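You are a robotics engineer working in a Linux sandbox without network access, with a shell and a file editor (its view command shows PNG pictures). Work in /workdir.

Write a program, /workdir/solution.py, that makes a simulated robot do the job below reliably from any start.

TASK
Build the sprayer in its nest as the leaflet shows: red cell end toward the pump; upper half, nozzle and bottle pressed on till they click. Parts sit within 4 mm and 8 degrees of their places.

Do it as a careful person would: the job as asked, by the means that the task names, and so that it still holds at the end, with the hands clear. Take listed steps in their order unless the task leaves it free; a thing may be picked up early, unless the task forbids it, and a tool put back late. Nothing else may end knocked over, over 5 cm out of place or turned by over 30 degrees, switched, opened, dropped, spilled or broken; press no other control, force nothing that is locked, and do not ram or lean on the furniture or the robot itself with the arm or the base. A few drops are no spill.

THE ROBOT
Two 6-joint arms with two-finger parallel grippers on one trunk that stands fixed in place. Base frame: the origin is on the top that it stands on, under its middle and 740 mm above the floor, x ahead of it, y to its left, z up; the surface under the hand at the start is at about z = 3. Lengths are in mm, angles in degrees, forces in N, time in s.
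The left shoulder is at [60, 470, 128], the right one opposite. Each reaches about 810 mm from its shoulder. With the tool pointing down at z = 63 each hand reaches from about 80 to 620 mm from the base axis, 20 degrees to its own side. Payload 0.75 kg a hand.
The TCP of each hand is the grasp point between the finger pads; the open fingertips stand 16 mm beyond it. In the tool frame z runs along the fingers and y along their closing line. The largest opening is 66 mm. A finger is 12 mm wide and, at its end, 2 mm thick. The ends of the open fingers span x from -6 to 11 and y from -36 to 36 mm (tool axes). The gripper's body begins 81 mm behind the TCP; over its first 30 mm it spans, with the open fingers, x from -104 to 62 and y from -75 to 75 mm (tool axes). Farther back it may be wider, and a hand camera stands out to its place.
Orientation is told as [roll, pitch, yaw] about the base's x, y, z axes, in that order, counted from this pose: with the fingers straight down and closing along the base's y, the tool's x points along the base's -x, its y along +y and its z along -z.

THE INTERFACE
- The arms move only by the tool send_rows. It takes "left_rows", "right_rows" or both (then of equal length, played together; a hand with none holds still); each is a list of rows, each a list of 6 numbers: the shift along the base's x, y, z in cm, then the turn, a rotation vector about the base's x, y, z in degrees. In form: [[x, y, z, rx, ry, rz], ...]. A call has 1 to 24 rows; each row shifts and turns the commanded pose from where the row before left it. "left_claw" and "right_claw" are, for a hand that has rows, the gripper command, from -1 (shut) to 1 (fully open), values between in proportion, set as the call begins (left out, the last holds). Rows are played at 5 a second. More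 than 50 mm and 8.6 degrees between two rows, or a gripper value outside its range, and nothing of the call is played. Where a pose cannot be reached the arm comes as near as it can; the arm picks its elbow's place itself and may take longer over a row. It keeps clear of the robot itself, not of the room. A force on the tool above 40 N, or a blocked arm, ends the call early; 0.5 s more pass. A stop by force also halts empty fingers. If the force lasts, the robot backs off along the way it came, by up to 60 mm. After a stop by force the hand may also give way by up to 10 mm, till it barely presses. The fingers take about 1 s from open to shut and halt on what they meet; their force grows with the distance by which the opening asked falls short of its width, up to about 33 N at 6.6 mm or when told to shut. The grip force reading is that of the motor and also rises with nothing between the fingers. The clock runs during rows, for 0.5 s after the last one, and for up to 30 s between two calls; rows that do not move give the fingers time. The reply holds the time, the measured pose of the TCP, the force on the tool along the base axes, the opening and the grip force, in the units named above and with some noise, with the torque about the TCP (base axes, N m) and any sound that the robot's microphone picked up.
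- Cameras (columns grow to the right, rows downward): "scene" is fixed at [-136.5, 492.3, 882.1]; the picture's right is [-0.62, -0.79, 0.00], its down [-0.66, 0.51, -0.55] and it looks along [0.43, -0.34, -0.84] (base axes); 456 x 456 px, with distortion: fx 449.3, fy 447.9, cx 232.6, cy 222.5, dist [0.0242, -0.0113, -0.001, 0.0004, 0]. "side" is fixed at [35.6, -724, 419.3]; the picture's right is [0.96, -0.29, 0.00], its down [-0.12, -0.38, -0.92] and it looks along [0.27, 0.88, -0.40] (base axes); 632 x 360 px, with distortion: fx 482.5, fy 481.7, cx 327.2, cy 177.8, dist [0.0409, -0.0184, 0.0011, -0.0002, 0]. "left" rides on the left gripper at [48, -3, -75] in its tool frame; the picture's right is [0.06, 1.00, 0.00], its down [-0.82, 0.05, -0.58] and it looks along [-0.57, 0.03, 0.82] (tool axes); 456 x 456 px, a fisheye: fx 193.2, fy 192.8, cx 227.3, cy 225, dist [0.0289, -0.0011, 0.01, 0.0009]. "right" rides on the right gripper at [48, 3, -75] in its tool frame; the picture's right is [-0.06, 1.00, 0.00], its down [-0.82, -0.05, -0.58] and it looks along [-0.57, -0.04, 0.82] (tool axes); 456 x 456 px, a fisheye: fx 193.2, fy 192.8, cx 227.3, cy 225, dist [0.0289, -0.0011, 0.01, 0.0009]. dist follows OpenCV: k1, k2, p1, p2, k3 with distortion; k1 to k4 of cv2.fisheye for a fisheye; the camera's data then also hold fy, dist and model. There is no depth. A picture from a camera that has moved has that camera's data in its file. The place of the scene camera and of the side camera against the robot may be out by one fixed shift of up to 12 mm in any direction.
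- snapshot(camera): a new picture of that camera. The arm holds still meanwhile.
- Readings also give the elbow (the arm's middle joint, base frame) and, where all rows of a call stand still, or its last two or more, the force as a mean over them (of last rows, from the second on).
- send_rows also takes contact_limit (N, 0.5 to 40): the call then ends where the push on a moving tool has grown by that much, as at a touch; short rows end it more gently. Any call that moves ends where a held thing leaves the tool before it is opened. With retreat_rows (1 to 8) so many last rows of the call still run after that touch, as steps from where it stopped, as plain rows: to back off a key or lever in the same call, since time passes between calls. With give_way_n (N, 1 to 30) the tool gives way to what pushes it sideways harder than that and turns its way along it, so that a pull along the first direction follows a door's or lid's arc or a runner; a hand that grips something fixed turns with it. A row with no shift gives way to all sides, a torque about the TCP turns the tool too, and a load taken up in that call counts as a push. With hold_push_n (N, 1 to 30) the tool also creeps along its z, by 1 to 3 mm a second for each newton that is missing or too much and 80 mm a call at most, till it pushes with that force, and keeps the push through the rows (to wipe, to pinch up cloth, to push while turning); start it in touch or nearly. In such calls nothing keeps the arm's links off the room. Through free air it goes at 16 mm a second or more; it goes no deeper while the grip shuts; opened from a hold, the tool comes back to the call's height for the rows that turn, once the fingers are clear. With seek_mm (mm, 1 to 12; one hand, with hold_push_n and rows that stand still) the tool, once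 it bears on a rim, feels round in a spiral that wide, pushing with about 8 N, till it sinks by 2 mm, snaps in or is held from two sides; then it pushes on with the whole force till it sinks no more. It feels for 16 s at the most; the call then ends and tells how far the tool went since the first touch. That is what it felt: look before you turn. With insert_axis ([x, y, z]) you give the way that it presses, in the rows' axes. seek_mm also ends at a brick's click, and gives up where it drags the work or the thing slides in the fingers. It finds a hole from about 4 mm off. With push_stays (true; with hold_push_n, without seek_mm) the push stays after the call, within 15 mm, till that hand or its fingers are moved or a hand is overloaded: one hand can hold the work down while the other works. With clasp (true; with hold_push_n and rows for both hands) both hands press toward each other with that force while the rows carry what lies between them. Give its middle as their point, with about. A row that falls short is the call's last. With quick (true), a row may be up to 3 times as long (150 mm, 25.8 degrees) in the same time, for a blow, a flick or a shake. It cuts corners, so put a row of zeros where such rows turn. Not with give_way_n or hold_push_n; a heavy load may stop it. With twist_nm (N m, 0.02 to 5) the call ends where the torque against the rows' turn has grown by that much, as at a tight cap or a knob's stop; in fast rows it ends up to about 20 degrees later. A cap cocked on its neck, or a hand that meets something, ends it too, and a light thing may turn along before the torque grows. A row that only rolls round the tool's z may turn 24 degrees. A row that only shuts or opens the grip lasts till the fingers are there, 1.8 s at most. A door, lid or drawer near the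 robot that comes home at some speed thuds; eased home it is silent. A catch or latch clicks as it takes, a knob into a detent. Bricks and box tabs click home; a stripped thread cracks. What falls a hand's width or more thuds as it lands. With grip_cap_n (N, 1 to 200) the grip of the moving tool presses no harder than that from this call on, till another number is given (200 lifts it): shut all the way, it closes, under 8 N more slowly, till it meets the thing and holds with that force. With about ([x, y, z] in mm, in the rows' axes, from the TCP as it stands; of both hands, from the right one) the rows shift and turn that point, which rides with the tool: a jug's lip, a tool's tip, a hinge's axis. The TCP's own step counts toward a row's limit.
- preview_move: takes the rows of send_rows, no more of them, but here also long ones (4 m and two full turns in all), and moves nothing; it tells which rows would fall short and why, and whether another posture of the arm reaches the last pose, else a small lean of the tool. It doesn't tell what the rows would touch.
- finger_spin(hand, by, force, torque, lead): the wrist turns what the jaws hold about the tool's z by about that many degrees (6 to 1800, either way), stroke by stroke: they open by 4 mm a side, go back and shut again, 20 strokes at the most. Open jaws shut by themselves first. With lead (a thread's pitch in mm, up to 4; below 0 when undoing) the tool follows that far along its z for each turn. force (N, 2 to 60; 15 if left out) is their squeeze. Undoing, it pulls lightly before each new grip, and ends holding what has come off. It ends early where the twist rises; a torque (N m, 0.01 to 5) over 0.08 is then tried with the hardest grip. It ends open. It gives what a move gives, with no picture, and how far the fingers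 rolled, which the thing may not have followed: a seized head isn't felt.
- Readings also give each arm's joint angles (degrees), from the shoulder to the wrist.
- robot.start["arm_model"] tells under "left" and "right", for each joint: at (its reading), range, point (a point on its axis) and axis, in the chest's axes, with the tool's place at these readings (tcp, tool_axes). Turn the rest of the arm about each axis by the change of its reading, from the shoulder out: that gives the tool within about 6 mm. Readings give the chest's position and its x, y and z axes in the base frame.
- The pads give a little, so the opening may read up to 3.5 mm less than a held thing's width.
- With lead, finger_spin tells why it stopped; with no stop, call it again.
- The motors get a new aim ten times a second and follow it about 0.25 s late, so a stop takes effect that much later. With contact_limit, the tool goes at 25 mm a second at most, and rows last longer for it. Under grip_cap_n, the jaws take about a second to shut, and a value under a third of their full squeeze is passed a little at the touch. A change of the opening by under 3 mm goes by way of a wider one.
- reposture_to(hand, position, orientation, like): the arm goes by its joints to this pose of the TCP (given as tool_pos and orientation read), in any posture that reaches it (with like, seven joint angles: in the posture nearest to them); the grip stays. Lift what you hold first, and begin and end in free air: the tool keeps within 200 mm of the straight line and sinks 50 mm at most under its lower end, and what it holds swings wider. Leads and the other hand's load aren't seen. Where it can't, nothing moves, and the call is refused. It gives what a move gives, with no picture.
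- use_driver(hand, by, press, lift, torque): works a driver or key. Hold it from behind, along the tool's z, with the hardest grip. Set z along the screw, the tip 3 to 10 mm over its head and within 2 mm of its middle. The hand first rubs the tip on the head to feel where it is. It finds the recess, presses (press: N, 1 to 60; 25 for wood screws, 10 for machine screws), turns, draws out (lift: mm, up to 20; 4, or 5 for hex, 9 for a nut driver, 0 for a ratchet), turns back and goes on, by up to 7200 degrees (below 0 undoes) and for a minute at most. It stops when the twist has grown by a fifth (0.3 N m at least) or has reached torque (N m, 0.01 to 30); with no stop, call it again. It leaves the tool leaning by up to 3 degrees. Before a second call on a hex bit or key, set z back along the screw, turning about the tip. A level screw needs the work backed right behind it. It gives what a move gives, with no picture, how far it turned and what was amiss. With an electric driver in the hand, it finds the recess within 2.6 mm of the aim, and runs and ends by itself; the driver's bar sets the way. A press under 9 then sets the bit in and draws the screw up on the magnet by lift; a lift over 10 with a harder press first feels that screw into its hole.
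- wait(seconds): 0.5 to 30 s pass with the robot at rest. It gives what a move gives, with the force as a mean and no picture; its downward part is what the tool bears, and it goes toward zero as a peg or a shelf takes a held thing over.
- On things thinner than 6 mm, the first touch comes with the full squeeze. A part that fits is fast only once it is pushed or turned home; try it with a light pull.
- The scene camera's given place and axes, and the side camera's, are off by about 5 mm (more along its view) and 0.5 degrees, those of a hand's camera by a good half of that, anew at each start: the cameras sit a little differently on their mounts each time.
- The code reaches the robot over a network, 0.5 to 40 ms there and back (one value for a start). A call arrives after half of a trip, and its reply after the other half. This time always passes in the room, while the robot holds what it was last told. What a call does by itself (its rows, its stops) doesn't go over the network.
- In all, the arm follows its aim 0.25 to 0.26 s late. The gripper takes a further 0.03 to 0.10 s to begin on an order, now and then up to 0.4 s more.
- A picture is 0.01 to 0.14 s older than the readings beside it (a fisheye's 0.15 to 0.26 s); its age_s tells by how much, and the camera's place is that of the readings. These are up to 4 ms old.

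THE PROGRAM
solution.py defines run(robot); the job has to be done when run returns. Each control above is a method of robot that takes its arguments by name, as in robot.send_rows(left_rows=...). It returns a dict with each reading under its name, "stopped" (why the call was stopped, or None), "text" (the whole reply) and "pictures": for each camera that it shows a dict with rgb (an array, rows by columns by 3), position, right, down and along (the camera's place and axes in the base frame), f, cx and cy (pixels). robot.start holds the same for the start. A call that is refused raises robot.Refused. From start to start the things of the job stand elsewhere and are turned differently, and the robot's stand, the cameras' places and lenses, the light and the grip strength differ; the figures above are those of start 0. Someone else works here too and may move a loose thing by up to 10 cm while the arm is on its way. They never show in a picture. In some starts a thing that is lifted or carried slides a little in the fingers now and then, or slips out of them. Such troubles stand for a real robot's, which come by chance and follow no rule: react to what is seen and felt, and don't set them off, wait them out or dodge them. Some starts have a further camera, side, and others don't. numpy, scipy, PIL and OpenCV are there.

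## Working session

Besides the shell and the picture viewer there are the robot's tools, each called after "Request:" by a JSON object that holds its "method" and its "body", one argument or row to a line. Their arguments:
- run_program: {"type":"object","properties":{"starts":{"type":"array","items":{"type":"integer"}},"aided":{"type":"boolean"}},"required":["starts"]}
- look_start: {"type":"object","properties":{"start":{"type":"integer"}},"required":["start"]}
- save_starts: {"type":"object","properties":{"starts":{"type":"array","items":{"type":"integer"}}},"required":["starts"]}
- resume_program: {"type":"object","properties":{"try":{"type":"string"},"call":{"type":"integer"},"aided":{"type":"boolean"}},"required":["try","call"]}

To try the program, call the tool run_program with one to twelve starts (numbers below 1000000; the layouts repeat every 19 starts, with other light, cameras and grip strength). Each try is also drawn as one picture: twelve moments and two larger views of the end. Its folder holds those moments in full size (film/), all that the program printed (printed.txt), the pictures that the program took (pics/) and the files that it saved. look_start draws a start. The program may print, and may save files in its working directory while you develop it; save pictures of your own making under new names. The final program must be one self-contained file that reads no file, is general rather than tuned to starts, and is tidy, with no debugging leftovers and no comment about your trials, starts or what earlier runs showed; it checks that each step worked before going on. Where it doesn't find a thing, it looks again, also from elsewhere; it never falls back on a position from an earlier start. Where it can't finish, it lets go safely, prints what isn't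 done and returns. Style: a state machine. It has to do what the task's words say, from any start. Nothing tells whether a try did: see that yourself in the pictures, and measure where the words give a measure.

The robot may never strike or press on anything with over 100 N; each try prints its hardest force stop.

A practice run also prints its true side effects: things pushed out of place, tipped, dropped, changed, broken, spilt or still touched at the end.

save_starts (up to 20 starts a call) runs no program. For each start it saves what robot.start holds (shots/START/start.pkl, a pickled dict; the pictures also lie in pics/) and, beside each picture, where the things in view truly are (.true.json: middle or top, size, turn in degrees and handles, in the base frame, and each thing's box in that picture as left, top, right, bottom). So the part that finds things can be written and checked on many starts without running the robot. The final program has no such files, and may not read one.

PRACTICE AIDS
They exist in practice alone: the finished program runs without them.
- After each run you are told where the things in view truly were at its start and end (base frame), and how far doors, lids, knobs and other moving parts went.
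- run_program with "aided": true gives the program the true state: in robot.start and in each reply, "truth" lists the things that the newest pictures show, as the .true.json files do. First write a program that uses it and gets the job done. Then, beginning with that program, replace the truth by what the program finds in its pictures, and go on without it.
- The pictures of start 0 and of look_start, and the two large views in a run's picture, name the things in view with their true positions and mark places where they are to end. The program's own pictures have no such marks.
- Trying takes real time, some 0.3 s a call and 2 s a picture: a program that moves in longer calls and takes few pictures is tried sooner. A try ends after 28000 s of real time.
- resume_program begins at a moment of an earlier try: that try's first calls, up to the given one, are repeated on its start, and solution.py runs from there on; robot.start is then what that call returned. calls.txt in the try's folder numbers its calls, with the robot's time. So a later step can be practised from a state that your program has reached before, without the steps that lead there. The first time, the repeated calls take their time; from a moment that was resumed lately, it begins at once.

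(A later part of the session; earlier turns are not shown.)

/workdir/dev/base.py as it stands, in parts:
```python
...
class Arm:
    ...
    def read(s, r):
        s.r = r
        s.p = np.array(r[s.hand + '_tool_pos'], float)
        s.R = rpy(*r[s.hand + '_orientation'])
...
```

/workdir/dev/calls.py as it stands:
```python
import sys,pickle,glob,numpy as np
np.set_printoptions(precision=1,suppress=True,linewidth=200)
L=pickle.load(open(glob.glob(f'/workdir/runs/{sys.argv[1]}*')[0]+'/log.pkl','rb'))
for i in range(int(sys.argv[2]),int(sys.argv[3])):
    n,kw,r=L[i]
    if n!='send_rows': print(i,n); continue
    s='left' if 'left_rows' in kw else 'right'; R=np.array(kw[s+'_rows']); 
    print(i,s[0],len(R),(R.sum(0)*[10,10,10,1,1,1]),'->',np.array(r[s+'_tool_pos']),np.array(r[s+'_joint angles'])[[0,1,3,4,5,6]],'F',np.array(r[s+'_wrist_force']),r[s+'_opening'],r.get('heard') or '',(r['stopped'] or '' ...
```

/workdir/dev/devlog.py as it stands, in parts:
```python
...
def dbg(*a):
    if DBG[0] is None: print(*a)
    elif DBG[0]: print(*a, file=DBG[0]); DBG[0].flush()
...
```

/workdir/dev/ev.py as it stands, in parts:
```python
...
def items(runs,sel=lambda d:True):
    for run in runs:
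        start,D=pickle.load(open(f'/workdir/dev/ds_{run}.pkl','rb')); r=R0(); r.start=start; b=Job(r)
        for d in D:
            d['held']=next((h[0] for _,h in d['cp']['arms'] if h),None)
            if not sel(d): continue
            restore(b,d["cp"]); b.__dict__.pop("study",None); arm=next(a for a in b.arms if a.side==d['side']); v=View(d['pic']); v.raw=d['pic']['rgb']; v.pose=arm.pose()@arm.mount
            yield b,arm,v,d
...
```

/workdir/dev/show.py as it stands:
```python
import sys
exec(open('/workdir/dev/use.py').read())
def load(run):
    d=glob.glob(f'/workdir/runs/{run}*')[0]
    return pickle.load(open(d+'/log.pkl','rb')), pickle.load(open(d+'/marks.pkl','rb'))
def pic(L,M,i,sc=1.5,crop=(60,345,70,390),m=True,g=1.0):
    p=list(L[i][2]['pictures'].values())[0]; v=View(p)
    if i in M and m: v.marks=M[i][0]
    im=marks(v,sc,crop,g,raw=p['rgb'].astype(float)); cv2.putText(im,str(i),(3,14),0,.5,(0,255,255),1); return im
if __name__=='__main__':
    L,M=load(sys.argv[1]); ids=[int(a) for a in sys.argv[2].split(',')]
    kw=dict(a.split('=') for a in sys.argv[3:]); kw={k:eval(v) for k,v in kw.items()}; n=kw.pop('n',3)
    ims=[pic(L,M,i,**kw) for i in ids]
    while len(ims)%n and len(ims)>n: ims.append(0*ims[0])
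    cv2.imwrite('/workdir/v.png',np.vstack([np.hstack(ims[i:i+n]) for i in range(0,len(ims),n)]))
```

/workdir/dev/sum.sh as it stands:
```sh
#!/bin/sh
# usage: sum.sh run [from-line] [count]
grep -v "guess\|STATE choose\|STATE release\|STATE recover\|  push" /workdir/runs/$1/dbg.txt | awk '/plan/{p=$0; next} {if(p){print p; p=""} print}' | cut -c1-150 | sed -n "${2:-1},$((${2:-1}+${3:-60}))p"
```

View /workdir/v.png

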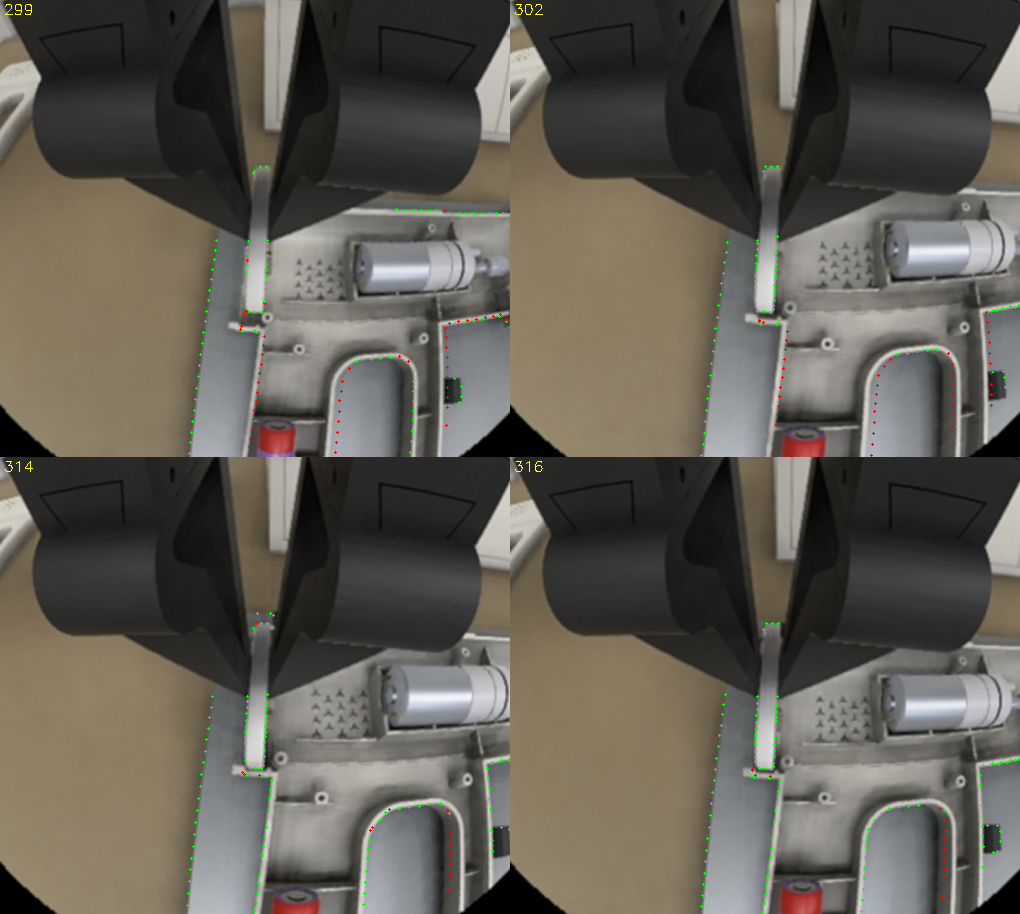

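```bash
cd /workdir; cat dev/plantest.py; dev/sum.sh 044_start33 1 75 | grep -v settle
```

```text
from use import *
TR=pickle.load(open('truth.pkl','rb'))
NAMES={'lower half':'lower housing half','upper half':'upper housing half','cell':'purple battery cell','pump':'sprayer pump'}
def true_pose(name,x):
    c=np.array(x['centre'],float); yaw=x['yaw']
    if 'half' in name: return frame((c[0],c[1],20.6 if 'lower' in name else 0),(0,0,yaw+90))@frame((58.5,0,0))@spin(y=-2.45 if 'lower' in name else 0)
    if name=='cell': return frame(c,(0,0,yaw+90))
    if name=='pump': return frame(c,(0,0,yaw))@frame((-17,0,0))
def clear(M,nest):
    P=carry(inv(nest)@M,HAND); Q=carry(M,HAND)
    return Q[:,2].min()>40 and not((P[:,0]>160+.5*P[:,2])&(P[:,1]<160)&(P[:,1]>-410)&(P[:,0]<405)).any() and norm(Q[:,:2]).min()>60
if __name__=='__main__':
  for s in range(19):
    S=pickle.load(open(f'../shots/{s}/start.pkl','rb')); w=World(); A=[Arm(Fake(S),h,w) for h in ('left','right')]
    d=TR[s]; off=((np.array(d['sprayer bottle']['centre'][:2])-[239,-322])/50).round()*50; nest=frame((285+off[0],-20+off[1],0)); o=[]
    for n,p in PARTS.items():
        src=nest@TRAY_BESIDE_NEST@p.stock if p.stock is not None else true_pose(n,d[NAMES[n]]); dst=nest@HOUSING_IN_NEST@p.seat
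        C=sorted([(c,gi,ai,M) for gi,g in enumerate(p.grips) for M,c in g.tools() for ai in (0,1)],key=lambda x:x[:3]); r='--'; can=set()
        for c,gi,ai,M in C:
            ok=[clear(x@M,nest) and A[ai].posture(x@M,2) is not None for x in (src,dst)]
            if all(ok): r='LR'[ai]+f'g{gi}t{np.degrees(np.arccos(-M[2,2])):.0f}'; break
            if ok[0]: can.add('pick'+'LR'[ai])
            if ok[1]: can.add('put'+'LR'[ai])
        o.append(n[:4]+':'+(r if r!='--' else str(sorted(can))))
    print(s,off,*o)
STATE take_bearings nest call 0
   orient right 0.8 0.96 0.86 [233.32  31.92]
   orient left 0.6 0.9 0.86 [242.66  30.  ]
STATE find lower half call 4
   look 7 l nest 0.83/0.32
STATE find cell call 7
   look 9 l nest 0.89/0.68
   look 11 l nest 0.90/0.73
   look 14 r nest 0.90/0.49
   look 17 l nest 0.92/0.44
   look 19 l nest 0.80/0.65
   look 22 r nest 0.97/0.56
   look 24 r nest 0.94/0.54
   look 27 l nest 0.74/0.24
   look 29 l nest 0.77/0.55
   look 31 l nest 0.88/0.26
   look 34 r nest 0.83/0.83
STATE fetch lower half call 34
   plan lower half 3.6 left [-66.   74.3  -6.5] 9 lean 17
   look 37 l lower half 0.86/0.61
   look 39 l lower half 0.78/0.60
   gripped lower half 34.5 [ 0.1  1.1  0.2 -0.   0.1 -0.2]
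   widened lower half -20 (0.20437956204379562, 0.5150375939849624)
   look 46 l lower half 0.71/0.39
STATE lay lower half call 46
   look 48 l nest 0.68/0.21 lower half 0.29/0.42
SETBACK the lower half does not lie in the fingers as it should
STATE lay lower half call 52
   look 54 l nest 0.71/0.21 lower half 0.30/0.40
SETBACK the lower half does not lie in the fingers as it should
STATE lay lower half call 58
   look 60 l nest 0.74/0.22 lower half 0.28/0.42
SETBACK the lower half does not lie in the fingers as it should
STATE lay lower half call 62
   look 64 l nest 0.75/0.21 lower half 0.30/0.41
SETBACK the lower half does not lie in the fingers as it should
STATE lay lower half call 66
   look 68 l nest 0.75/0.21 lower half 0.33/0.40
SETBACK the lower half does not lie in the fingers as it should
STATE lay lower half call 70
   widened lower half -10 (0.3392857142857143, 0.41947565543071164)
   look 72 l nest 0.87/0.21 lower half 0.77/0.36
   look 75 l nest 0.86/0.21 lower half 0.82/0.35
   look 80 l nest 0.83/0.22 lower half 0.81/0.36
   touch 0.4 F 6.1 11.49 lag 1.4
   widened lower half 0 (0.3563218390804598, 0.36099585062240663)
   look 93 l nest 0.90/0.21 lower half 0.79/0.37
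   offset lower half [-1.9 -3.6 13.  -7.3  1.7 -1.8] T [232, 27, 33] -91 8 [8, 58]
   look 95 l nest 0.98/0.17 lower half 0.71/0.40
CUT left stopped in row 2 (left hand): the held thing left the tool; the commanded pose is now the measured one []
SETBACK the left arm was stopped: stopped in row 2 (left hand): the held thing left the tool; the commanded pose is now the measured one
STATE find lower half call 102
   look 104 l nest 0.75/0.74
STATE find cell call 104
   look 107 r nest 0.85/0.38
STATE find pump call 107
   look 109 l nest 0.89/0.14
   look 111 l nest 1.00/0.09
   look 113 l nest 0.66/0.52
   look 115 l nest 0.88/0.25
   look 117 l 
   look 119 l 
   look 121 l 
   look 124 l nest 0.67/0.19
   look 126 l nest 0.74/0.53
   look 129 r nest 0.94/0.37
   look 132 l 
   look 134 l 
   look 136 l nest 0.92/0.64
STATE move_aside pump call 136
   plan pump 0.1 right [0 0 0] 9 lean 3
   look 139 r nest 0.97/0.27 pump 0.63/1.00
```

```bash
cd /workdir; python - <<'E'
import pickle
L=pickle.load(open('/workdir/runs/044_start33/log.pkl','rb'))
for i in range(36,106):
    if L[i][0]=='snapshot':
        for t in L[i][2].get('truth',[]):
            if 'lower' in t['name']: print(i,t['centre'],t['yaw'],t['tilt'],t.get('foot_top_z'),L[i-1][2]['left_opening'],L[i-1][2]['left_finger_force'],L[i-1][2]['left_tool_pos'],L[i-1][2]['left_orientation'])
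E
python dev/show.py 044_start33 39,46,48,72 sc=1.3 n=2 "crop=(20,345,40,420)"
```

```text
37 [219.0, 318.0, 8.0] -98.0 2 [-6.0, 22.0] 52.7 0.1 [248.6, 394.3, 62.2] [3.6, 16.6, -17.3]
39 [219.0, 318.0, 8.0] -98.0 2 [-6.0, 22.0] 52.7 0.0 [237.5, 394.5, 34.1] [3.4, 17.3, -18.0]
46 [224.0, 314.0, 65.0] -92.0 25 [14.0, 116.0] 34.7 23.4 [231.1, 393.7, 70.8] [3.3, 16.7, -15.7]
48 [234.0, 33.0, 49.0] -93.0 10 [22.0, 75.0] 33.6 23.7 [241.4, 108.8, 53.6] [1.4, 40.5, -13.6]
54 [234.0, 31.0, 51.0] -92.0 10 [25.0, 77.0] 33.6 23.7 [240.6, 106.5, 55.6] [1.2, 40.6, -13.0]
60 [233.0, 30.0, 55.0] -92.0 10 [28.0, 81.0] 33.7 24.1 [239.3, 106.5, 58.7] [0.8, 40.4, -12.8]
64 [232.0, 29.0, 53.0] -92.0 10 [27.0, 79.0] 33.7 23.9 [238.0, 104.6, 56.8] [0.6, 40.7, -12.9]
68 [233.0, 29.0, 53.0] -92.0 10 [27.0, 79.0] 33.7 24.0 [239.6, 105.5, 57.3] [0.7, 40.7, -12.8]
72 [234.0, 29.0, 55.0] -92.0 10 [28.0, 81.0] 33.7 23.7 [240.5, 105.5, 58.3] [0.6, 40.3, -12.8]
75 [233.0, 28.0, 40.0] -91.0 1 [28.0, 52.0] 33.7 24.1 [238.2, 104.7, 41.9] [-1.7, 50.1, -13.1]
80 [234.0, 25.0, 35.0] -91.0 5 [16.0, 54.0] 33.4 23.8 [238.9, 102.6, 32.4] [-4.6, 49.4, -15.8]
93 [232.0, 27.0, 33.0] -91.0 8 [8.0, 58.0] 33.5 24.6 [237.3, 104.0, 28.6] [0.1, 49.1, -11.3]
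95 [231.0, 29.0, 41.0] -90.0 1 [29.0, 52.0] 33.5 24.1 [235.3, 104.8, 45.6] [10.3, 47.2, -2.1]
104 [237.0, 51.0, 24.0] -86.0 5 [6.0, 42.0] 66.0 0.0 [271.1, 0.4, 146.3] [5.3, 1.3, -67.6]
```

View /workdir/v.png

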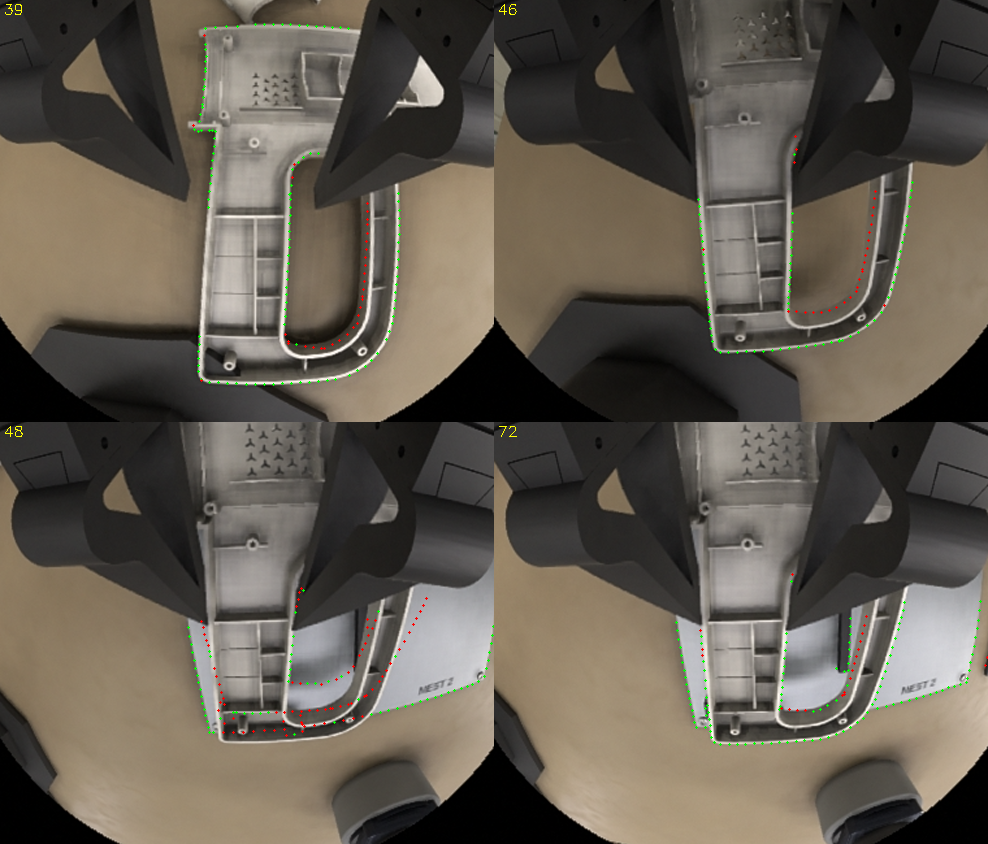

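```bash
cd /workdir; python - <<'E'
import pickle,glob,re,numpy as np
for d in sorted(glob.glob('runs/03[3-9]_*')+glob.glob('runs/04[04]_*')):
    try: txt=open(d+'/dbg.txt').read().split('\n'); L=pickle.load(open(d+'/log.pkl','rb'))
    except Exception: continue
    plan=None
    for k,l in enumerate(txt):
        if 'plan' in l and 'half' in l: plan=l
        if 'gripped' in l and 'half' in l:
            nx=[x for x in txt[k+1:k+6] if 'look' in x]
            if not nx or not plan: continue
            i=int(nx[0].split()[1]); side='left' if nx[0].split()[2]=='l' else 'right'
            name=l.split()[1]; tl=[t['tilt'] for t in L[i][2].get('truth',[]) if name in t['name'] and 'half' in t['name']]
            r=L[i-1][2]
            print(d[5:],plan[8:70].ljust(62),'op',l.split()[3],'F',r.get(side+'_finger_force'),'tilt',tl,'pitch',r.get(side+'_orientation'))
E
```

```text
033_start20 lower half 0.7 left (-84, 13.7, -6.5) 10 lean 3                op 14.1 F 27.4 tilt [3] pitch [3.0, -3.4, 25.2]
033_start20 upper half 0.1 left (-66, 74.29599999999999, 7) 9 lean 0       op 34.4 F 27.0 tilt [0] pitch [-0.1, 2.4, -16.2]
033_start20 upper half 0.1 left (-66, 74.29599999999999, 7) 9 lean 1       op 34.6 F 26.7 tilt [0] pitch [2.0, 0.6, -1.3]
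033_start20 upper half 0.1 left (-66, 74.29599999999999, 7) 9 lean 0       op 34.3 F 26.9 tilt [1] pitch [2.5, 1.5, -0.9]
033_start22 lower half 2.7 left (-84, 13.7, -6.5) 10 lean 3                op 14.2 F 22.9 tilt [3] pitch [-3.9, -2.9, -6.0]
033_start22 lower half 0.1 left (-66, 74.29599999999999, -6.5) 9 lean 2    op 34.8 F 23.2 tilt [0] pitch [-4.0, 1.2, -1.4]
033_start23 lower half 2.6 left (-84, 13.7, -6.5) 10 lean 2                op 14.4 F 25.1 tilt [3] pitch [-1.1, -2.8, 4.8]
033_start23 upper half 0.2 left (-66, 74.29599999999999, 7) 9 lean 1       op 34.4 F 24.4 tilt [0] pitch [1.2, -0.5, -101.2]
033_start24 lower half 0.1 left (-66, 74.29599999999999, -6.5) 9 lean 2    op 33.4 F 21.8 tilt [2] pitch [1.1, -2.9, -12.3]
033_start25 lower half 2.8 left (-84, 13.7, -6.5) 10 lean 2                op 14.2 F 32.5 tilt [3] pitch [-1.9, -1.3, -11.2]
033_start25 lower half 0.1 left (-66, 74.29599999999999, -6.5) 9 lean 6    op 34.7 F 33.3 tilt [6] pitch [-2.8, 7.8, 1.7]
033_start25 upper half 0.1 left (-66, 74.29599999999999, 7) 9 lean 0       op 34.6 F 32.9 tilt [1] pitch [-2.3, -1.3, -67.2]
033_start27 lower half 2.6 left (-84, 13.7, -6.5) 10 lean 17               op 14.2 F 28.8 tilt [3] pitch [-1.1, 17.1, -18.1]
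040_start19 lower half 3.4 left (-84, 13.7, -6.5) 10 lean 3                op 14.2 F 27.9 tilt [2] pitch [0.0, -3.6, 21.7]
040_start21 lower half 3.1 left (-84, 13.7, -6.5) 10 lean 3                op 14.2 F 32.5 tilt [3] pitch [0.8, -3.4, 20.6]
040_start21 upper half 0.2 left (-66, 74.29599999999999, 7) 9 lean 0       op 34.7 F 33.2 tilt [1] pitch [-1.8, -0.6, -138.8]
040_start22 lower half 2.7 left (-84, 13.7, -6.5) 10 lean 3                op 14.0 F 23.2 tilt [3] pitch [-3.9, -3.4, -6.1]
040_start22 upper half 0.7 left (-84, 13.7, 7) 10 lean 1                   op 14.3 F 22.6 tilt [0] pitch [1.7, -2.4, -95.6]
040_start24 lower half 0.1 left (-66, 74.29599999999999, -6.5) 9 lean 2    op 34.8 F 22.3 tilt [3] pitch [0.5, -3.0, -12.1]
040_start24 upper half 0.2 left (-66, 74.29599999999999, 7) 9 lean 0       op 33.5 F 22.1 tilt [1] pitch [0.5, -1.3, 117.7]
040_start26 lower half 3.3 left (-84, 13.7, -6.5) 10 lean 2                op 14.2 F 33.4 tilt [3] pitch [-0.7, 0.8, 1.4]
040_start26 upper half 0.1 left (-66, 74.29599999999999, 7) 9 lean 0       op 34.9 F 32.9 tilt [1] pitch [-3.2, 2.3, 14.3]
040_start27 lower half 2.6 left (-84, 13.7, -6.5) 10 lean 17               op 14.1 F 28.6 tilt [3] pitch [-1.0, 18.0, -17.2]
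040_start27 upper half 0.2 left (-66, 74.29599999999999, 7) 9 lean 1       op 34.1 F 29.2 tilt [0] pitch [-0.1, -1.6, -139.1]
040_start28 lower half 3.0 left (-84, 13.7, -6.5) 10 lean 2                op 14.0 F 32.7 tilt [13] pitch [-0.3, -2.0, 18.5]
040_start29 lower half 2.6 left (-84, 13.7, -6.5) 10 lean 3                op 14.1 F 32.8 tilt [2] pitch [2.7, 0.1, -147.9]
040_start29 upper half 0.1 left (-66, 74.29599999999999, 7) 9 lean 0       op 34.1 F 32.7 tilt [0] pitch [-1.1, -1.3, -24.3]
040_start29 upper half 0.1 left (-66, 74.29599999999999, 7) 9 lean 1       op 34.6 F 32.9 tilt [0] pitch [1.1, -1.9, -89.5]
040_start29 upper half 0.1 left (-66, 74.29599999999999, 7) 9 lean 1       op 34.6 F 32.9 tilt [0] pitch [1.0, -1.6, -90.0]
044_start30 lower half 2.0 left [-84.   13.7  -6.5] 10 lean 7              op 14.5 F 21.4 tilt [2] pitch [3.5, 5.4, -12.2]
044_start31 lower half 0.1 left [-66.   74.3  -6.5] 9 lean 3               op 34.5 F 27.0 tilt [2] pitch [0.2, -2.7, 28.9]
044_start31 upper half 3.2 left [-84.   13.7   7. ] 10 lean 20             op 14.0 F 26.8 tilt [0] pitch [1.2, -20.4, -14.2]
044_start33 lower half 3.6 left [-66.   74.3  -6.5] 9 lean 17              op 34.5 F 23.4 tilt [25] pitch [3.3, 16.7, -15.7]
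044_start33 lower half 0.1 left [-66.   74.3  -6.5] 9 lean 2               op 34.9 F 24.2 tilt [5] pitch [2.3, 1.9, -6.2]
044_start33 upper half 0.2 left [-66.   74.3   7. ] 9 lean 0               op 34.5 F 24.0 tilt [1] pitch [2.5, 5.0, -78.4]
044_start34 lower half 3.6 left [-84.   13.7  -6.5] 10 lean 3              op 14.1 F 27.3 tilt [2] pitch [-0.9, -1.1, 17.2]
044_start34 upper half 0.2 left [-66.   74.3   7. ] 9 lean 0               op 34.3 F 26.9 tilt [0] pitch [0.2, 1.9, 110.1]
044_start35 lower half 2.3 left [-84.   13.7  -6.5] 10 lean 3              op 14.1 F 33.6 tilt [3] pitch [-2.2, -1.9, 10.7]
044_start36 lower half 1.0 left [-66.   74.3  -6.5] 9 lean 7               op 34.7 F 32.0 tilt [2] pitch [0.6, 10.1, -26.4]
044_start36 upper half 0.1 left [-66.   74.3   7. ] 9 lean 0               op 34.6 F 32.9 tilt [0] pitch [0.4, 2.6, -0.7]
044_start37 lower half 0.1 left [-66.   74.3  -6.5] 9 lean 3               op 34.8 F 19.7 tilt [2] pitch [-0.5, -0.3, -30.0]
044_start37 upper half 1.5 left [-84.   13.7   7. ] 10 lean 0              op 14.2 F 19.9 tilt [0] pitch [2.1, -0.6, 114.1]
```

```bash
cd /workdir; for d in runs/0[2-4]*; do [ -f $d/dbg.txt ] && { n=$(grep -c "gripped" $d/dbg.txt); echo "$d grips=$n $(grep -n 'left the tool' $d/dbg.txt | grep CUT | cut -d: -f1 | while read k; do head -$k $d/dbg.txt | awk '/gripped/{c++; g=$2" "$3} /STATE/{s=$2} END{printf "[%d %s in %s] ", c, g, s}'; done)"; }; done | grep -v "grips=0"; grep -h "HEARD" runs/04*/dbg.txt | cut -c10- | sed 's/[0-9-]*$//' | sort | uniq -c
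```

```text
runs/030_start20 grips=7 
runs/030_start25 grips=7 
runs/032_start20 grips=1 
runs/032_start22 grips=8 
runs/032_start24 grips=2 
runs/032_start25 grips=2 
runs/033_start20 grips=12 [3 pump 23.2 in fetch] 
runs/033_start22 grips=7 
runs/033_start23 grips=11 
runs/033_start24 grips=7 
runs/033_start25 grips=12 
runs/033_start27 grips=7 
runs/040_start19 grips=8 
runs/040_start21 grips=10 
runs/040_start22 grips=12 
runs/040_start24 grips=11 
runs/040_start26 grips=10 
runs/040_start27 grips=10 
runs/040_start28 grips=3 
runs/040_start29 grips=10 
runs/043_start22 grips=2 
runs/044_start30 grips=10 [3 cell 13.3 in recover] 
runs/044_start31 grips=11 [8 upper half in recover] 
runs/044_start33 grips=14 [1 lower half in lay] 
runs/044_start34 grips=14 
runs/044_start35 grips=7 
runs/044_start36 grips=12 
runs/044_start37 grips=9 
      7 pop 
     40 snap 
```

```bash
cd /workdir; grep -v "guess\|  push" runs/044_start30/dbg.txt | grep -B12 -A12 "left the tool" | head -32 | cut -c1-140; echo; grep -v "guess\|  push" runs/044_start31/dbg.txt | grep -B14 -A22 "CUT.*left the tool" | cut -c1-140
```

```text
STATE choose lower half call 105
STATE fetch cell call 105
   plan cell 0.1 left [0 0 0] 9 lean 1
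   look 107 l nest 0.96/0.25 lower half 0.62/0.52 cell 0.98/1.00
   look 109 l nest 0.98/0.14 lower half 0.54/0.45 cell 0.94/1.00
   settle 1 [ 0.8 -0.5  1.3 -0.3 -0.2  0.3]
   settle 4 [ 0.2 -0.7  0.9 -0.3 -0.4  0.1]
   gripped cell 13.3 [-0.6 -0.4 -0.8  0.2 -0.6 -0.2]
   look 119 l nest 1.00/0.27 lower half 0.53/0.38 cell 0.85/0.66
STATE bed cell call 119
SETBACK the cell does not lie in the fingers as it should
STATE recover cell call 120
CUT left stopped in row 3 (left hand): the held thing left the tool; the commanded pose is now the measured one []
SETBACK the left arm was stopped: stopped in row 3 (left hand): the held thing left the tool; the commanded pose is now the measured one
STATE recover cell call 122
STATE choose cell call 124
STATE find cell call 124
   look 126 l nest 0.94/0.60 lower half 0.89/0.94
STATE choose cell call 126
STATE fetch cell call 126
   plan cell 0.1 left [0 0 0] 9 lean 1
   look 128 l nest 0.90/0.28 lower half 0.79/0.58 cell 0.97/1.00
   look 130 l nest 0.99/0.23 lower half 0.79/0.53 cell 0.90/1.00
   settle 0 [-0.3  0.1 -3.2 -0.   0.9 -0. ]
   settle 3 [-0.5 -0.6  0.3 -0.1  0.4 -0.1]
   gripped cell 15.1 [ 2.  -4.4 -1.3  0.7  0.5 -0.9]

   offset muzzle plate [ 0.9 -0.2  0.5  0.1  0.  -0.1] T [392, -121, 28] 0 90 [10, 45]
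   offset switch panel [-0.3 -0.5 -0.6  0.1  0.3 -0.5] T [393, 71, 28] 0 90 [10, 45]
   look 322 r nest 0.94/0.44 lower half 0.77/0.64 cell 0.89/0.70
   offset cell [-1.   0.1  0.6  0.   0.2 -0.3] T [293, 60, 23] -90 0 [16, 30]
STATE choose upper half call 322
STATE fetch upper half call 322
   plan upper half 3.2 left [-84.   13.7   7. ] 10 lean 20
   look 325 l upper half 0.97/0.52
   look 327 l upper half 0.94/0.45
   settle 2 [-0.7 -0.5  0.9 -0.2 -0.2  0.1]
   settle 1 [ 0.7 -0.2  0.8 -0.4 -0.6 -0.1]
   gripped upper half 14.0 [ 0.6 -0.1  0.8  0.4 -0.4  0.2]
SETBACK the upper half does not lie in the fingers as it should
STATE recover upper half call 334
CUT left stopped in row 1 (left hand): the held thing left the tool; the commanded pose is now the measured one []
SETBACK the left arm was stopped: stopped in row 1 (left hand): the held thing left the tool; the commanded pose is now the measured one
STATE recover upper half call 336
STATE choose upper half call 340
STATE find upper half call 340
   look 342 l 
STATE choose upper half call 342
STATE fetch upper half call 342
   plan upper half 3.2 left [-84.   13.7   7. ] 10 lean 20
   look 344 l upper half 0.95/0.53
   look 346 l upper half 0.93/0.47
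   settle 0 [ 0.6 -0.8  2.   0.1 -0.4  0.1]
   settle 0 [ 0.5  0.   0.6  0.2 -0.  -0.1]
   gripped upper half 14.0 [ 0.4  0.3 -0.8 -0.2  0.2  0.2]
   look 351 l upper half 0.74/0.30
STATE close upper half call 351
   widened upper half 0 (0.6923076923076923, 0.47101449275362317)
   look 356 r nest 0.97/0.32 lower half 0.52/0.54 upper half 0.96/0.48
   look 359 r nest 0.97/0.31 lower half 0.41/0.30 upper half 0.98/0.38
   settle 0 [ 0.7  0.6  2.6 -0.4 -0.   0.2]
   look 361 r nest 0.96/0.32 lower half 0.38/0.30 upper half 0.98/0.41
   settle 5 [ 0.3 -0.  -0.7  0.2  0.3  0.3]
   touch 5.7 F -2.2 8.06 lag 1.9
```

```bash
cd /workdir; python - <<'E'
import pickle,glob
for d in sorted(glob.glob('runs/04[04]_*')):
    L=pickle.load(open(d+'/log.pkl','rb')); last=None; o=[]; li=0
    for i,l in enumerate(L):
        if l[0] not in('snapshot','start'): continue
        for t in l[2].get('truth',[]):
            if 'leaflet' in t['name']:
                k=(t['centre'],t['yaw'])
                if k!=last: o.append((li,i,k)); last=k
                li=i
    if len(o)>1: print(d,o)
E
```

```text
runs/044_start33 [(0, 0, ([498.0, -26.0, 133.0], -87.0)), (661, 664, ([493.0, -41.0, 133.0], -85.0))]
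```

```bash
cd /workdir; python dev/calls.py 044_start33 658 668 | cut -c1-200; grep -n "look 66[0-9]\|look 65[5-9]" -B3 -A3 runs/044_start33/dbg.txt | cut -c1-140 | head -40; grep -n CRAMPED runs/044*/dbg.txt; python - <<'E'
import pickle
L=pickle.load(open('/workdir/runs/044_start33/log.pkl','rb'))
for i in (660,661,662,663,664): print(i,L[i][0],[(k,L[i][2].get(k)) for k in ('left_tool_pos','left_orientation','right_tool_pos','right_orientation')], {k:len(v) for k,v in L[i][1].items() if 'rows' in k})
print([t for t in L[0][2]['truth'] if 'leaflet' in t['name']])
E
```

```text
658 l 9 [0. 0. 0. 0. 0. 0.] -> [404.9 292.   18.2] [ 29.9  17.8 108.7  -6.3  54.2 -45.6] F [ 0.5 -0.3  7.5] 34.5  
659 l 3 [ 4.5 -2.2 21.5 -0.7 -1.5  0.1] -> [404.1 292.8  26.7] [ 30.   16.9 108.1  -6.3  56.2 -45.5] F [-0.3 -0.5 -5.5] 34.5  
660 l 5 [-1.7  1.8 41.9  0.4  0.3  0.7] -> [403.7 293.1  69.1] [ 30.   13.  104.7  -6.1  63.9 -45.7] F [ 1.   0.3 -4.3] 34.5  
661 snapshot
662 l 23 [-179.4 -192.7   -2.1    6.2    4.2 -111.4] -> [230.4  97.8  78.6] [  68.    15.2   99.4   -6.    65.6 -119.6] F [ 0.  -0.9  2.8] 34.5  
663 r 13 [ -8.6 327.3 -28.2  17.3 -26.3  64.8] -> [248.6 -49.8 143.7] [ 66.1   3.  109.   -0.9  35.5  -1.2] F [-1.7 -4.1 -1.3] 65.8  
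664 snapshot
665 l 4 [ -0.5   3.7 -12.3  -0.5   0.7  -0.3] -> [228.  101.6  65.9] [  67.9   15.4  101.6   -5.5   63.  -120.3] F [-0.5 -1.1  1.2] 34.5  
666 l 4 [ 0.2 -0.1 -8.5 -0.1  0.1 -0. ] -> [228.3 101.9  57.9] [  67.7   16.1  102.4   -5.3   61.4 -120.6] F [0.5 0.  2.3] 34.5  
667 snapshot
595-   settle 1 [ 0.8  0.4  1.5  0.4 -0.2 -0. ]
596-   settle 1 [ 0.4  0.2  0.6 -0.3  0.1 -0.1]
597-   gripped upper half 34.5 [-0.3  0.4 -0.2  0.4 -0.2  0.2]
598:   look 661 l upper half 0.89/0.40
599-STATE close upper half call 661
600:   look 664 r nest 0.98/0.25 lower half 0.52/0.47 upper half 0.94/0.61
601:   look 667 r nest 0.96/0.22 lower half 0.29/0.32 upper half 0.94/0.52
602-   settle 0 [-0.3  0.1 -0.9  0.2 -0.1  0.1]
603:   look 669 r nest 0.96/0.23 lower half 0.40/0.31 upper half 0.98/0.54
604-   settle 2 [-0.1  0.2 -0.3 -0.3 -0.4 -0. ]
605-   HEARD snap 1
606-   touch 7.4 F 1.1 7.92 lag 1.4
660 send_rows [('left_tool_pos', [403.7, 293.1, 69.1]), ('left_orientation', [2.5, 5.0, -78.4]), ('right_tool_pos', [257.1, -376.0, 178.3]), ('right_orientation', [-0.1, -2.7, 1.9])] {'left_rows': 5}
661 snapshot [('left_tool_pos', None), ('left_orientation', None), ('right_tool_pos', None), ('right_orientation', None)] {}
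662 send_rows [('left_tool_pos', [230.4, 97.8, 78.6]), ('left_orientation', [-2.9, 4.6, 169.8]), ('right_tool_pos', [257.1, -376.0, 178.3]), ('right_orientation', [-0.1, -2.7, 2.0])] {'left_rows': 23}
663 send_rows [('left_tool_pos', [230.1, 98.1, 78.0]), ('left_orientation', [-3.0, 4.5, 169.8]), ('right_tool_pos', [248.6, -49.8, 143.7]), ('right_orientation', [-1.8, -32.6, 68.3])] {'right_rows': 13}
664 snapshot [('left_tool_pos', None), ('left_orientation', None), ('right_tool_pos', None), ('right_orientation', None)] {}
[{'name': 'sprayer leaflet', 'centre': [498.0, -26.0, 133.0], 'size': [420.0, 193.0, 265.0], 'yaw': -87.0, 'tilt': 0, 'foot_top_z': [0.0, 265.0]}]
```

```bash
cd /workdir/dev; python - <<'E'
import pickle,numpy as np
TR=pickle.load(open('truth.pkl','rb'))
for s in range(19):
    d=TR[s]; off=((np.array(d['sprayer bottle']['centre'][:2])-[239,-322])/50).round()*50; n=np.array([285,-20])+off
    l=d['sprayer leaflet']; c=np.array(l['centre'][:2])-n; a=np.radians(l['yaw']+90); R=np.array([[np.cos(a),-np.sin(a)],[np.sin(a),np.cos(a)]])
    f=[(R@[-96.5,y]+c).round() for y in (210,-210)]
    print(s,c,l['yaw'],f,'| upper',np.array(d['upper housing half']['centre'][:2])-n,d['upper housing half']['yaw'],'lower',np.array(d['lower housing half']['centre'][:2])-n,d['lower housing half']['yaw'],'cell',np.array(d['purple battery cell']['centre'][:2])-n,'pump',np.array(d['sprayer pump']['centre'][:2])-n)
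E
```

```text
0 [ 267. -135.] -88.0 [array([163.,  72.]), array([ 178., -348.])] | upper [160. 357.] -85.0 lower [-125.  237.] -68.0 cell [24. 19.] pump [  85. -140.]
1 [275. -70.] -92.0 [array([186., 143.]), array([ 171., -277.])] | upper [185. 419.] 76.0 lower [-143.  206.] -64.0 cell [  18. -453.] pump [-189. -155.]
2 [ 289. -158.] -92.0 [array([200.,  55.]), array([ 185., -365.])] | upper [206. 374.] 136.0 lower [-107.  286.] -66.0 cell [ 14. 119.] pump [-161. -103.]
3 [ 283. -109.] -93.0 [array([198., 106.]), array([ 176., -314.])] | upper [263. 321.] 175.0 lower [ 22. 268.] -96.0 cell [  91. -386.] pump [ -31. -152.]
4 [ 278. -166.] -87.0 [array([171.,  39.]), array([ 193., -381.])] | upper [154. 274.] -8.0 lower [-99. 252.] -82.0 cell [  5. -34.] pump [-99.  12.]
5 [ 299. -100.] -90.0 [array([202., 110.]), array([ 202., -310.])] | upper [309. 273.] 29.0 lower [ 32. 264.] -101.0 cell [-108. -407.] pump [ 35. -52.]
6 [292. -79.] -91.0 [array([199., 133.]), array([ 192., -287.])] | upper [208. 332.] -157.0 lower [-113.  258.] -101.0 cell [-18. -55.] pump [-143.  -63.]
7 [ 270. -145.] -90.0 [array([174.,  65.]), array([ 174., -355.])] | upper [235. 314.] -71.0 lower [-81. 258.] -85.0 cell [ 70. 115.] pump [126.  77.]
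8 [284. -71.] -87.0 [array([177., 134.]), array([ 199., -286.])] | upper [212. 328.] 134.0 lower [-82. 270.] -105.0 cell [-71.  37.] pump [-42. -63.]
9 [ 289. -128.] -90.0 [array([192.,  82.]), array([ 192., -338.])] | upper [216. 375.] -139.0 lower [-114.  221.] -69.0 cell [-15. -23.] pump [  14. -136.]
10 [ 274. -192.] -84.0 [array([156.,   7.]), array([ 200., -411.])] | upper [197. 356.] 66.0 lower [-122.  270.] -59.0 cell [  52. -148.] pump [  60. -409.]
11 [ 272. -137.] -91.0 [array([179.,  75.]), array([ 172., -345.])] | upper [259. 205.] 91.0 lower [-26. 247.] -96.0 cell [  1. -37.] pump [  75. -399.]
12 [280. -88.] -93.0 [array([195., 127.]), array([ 173., -293.])] | upper [276. 278.] 81.0 lower [ 10. 270.] -55.0 cell [-42. -67.] pump [-236.  -88.]
13 [ 269. -119.] -85.0 [array([155.,  82.]), array([ 191., -337.])] | upper [252. 404.] 104.0 lower [-10. 216.] -53.0 cell [-13.  53.] pump [-66. -29.]
14 [263. -56.] -87.0 [array([156., 149.]), array([ 178., -271.])] | upper [233. 300.] 22.0 lower [-16. 287.] -98.0 cell [ -54. -392.] pump [  32. -126.]
15 [ 284. -126.] -86.0 [array([173.,  77.]), array([ 202., -342.])] | upper [269. 283.] 22.0 lower [-94. 230.] -71.0 cell [  32. -387.] pump [ -35. -107.]
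16 [ 286. -106.] -89.0 [array([186., 102.]), array([ 193., -318.])] | upper [244. 333.] 97.0 lower [-13. 222.] -76.0 cell [ 109. -142.] pump [  34. -222.]
17 [ 275. -104.] -86.0 [array([164.,  99.]), array([ 193., -320.])] | upper [192. 336.] -89.0 lower [-58. 292.] -112.0 cell [ 105. -159.] pump [22. 37.]
18 [ 270. -132.] -88.0 [array([166.,  75.]), array([ 181., -345.])] | upper [255. 419.] -153.0 lower [-21. 290.] -117.0 cell [-117. -169.] pump [  89. -412.]
```

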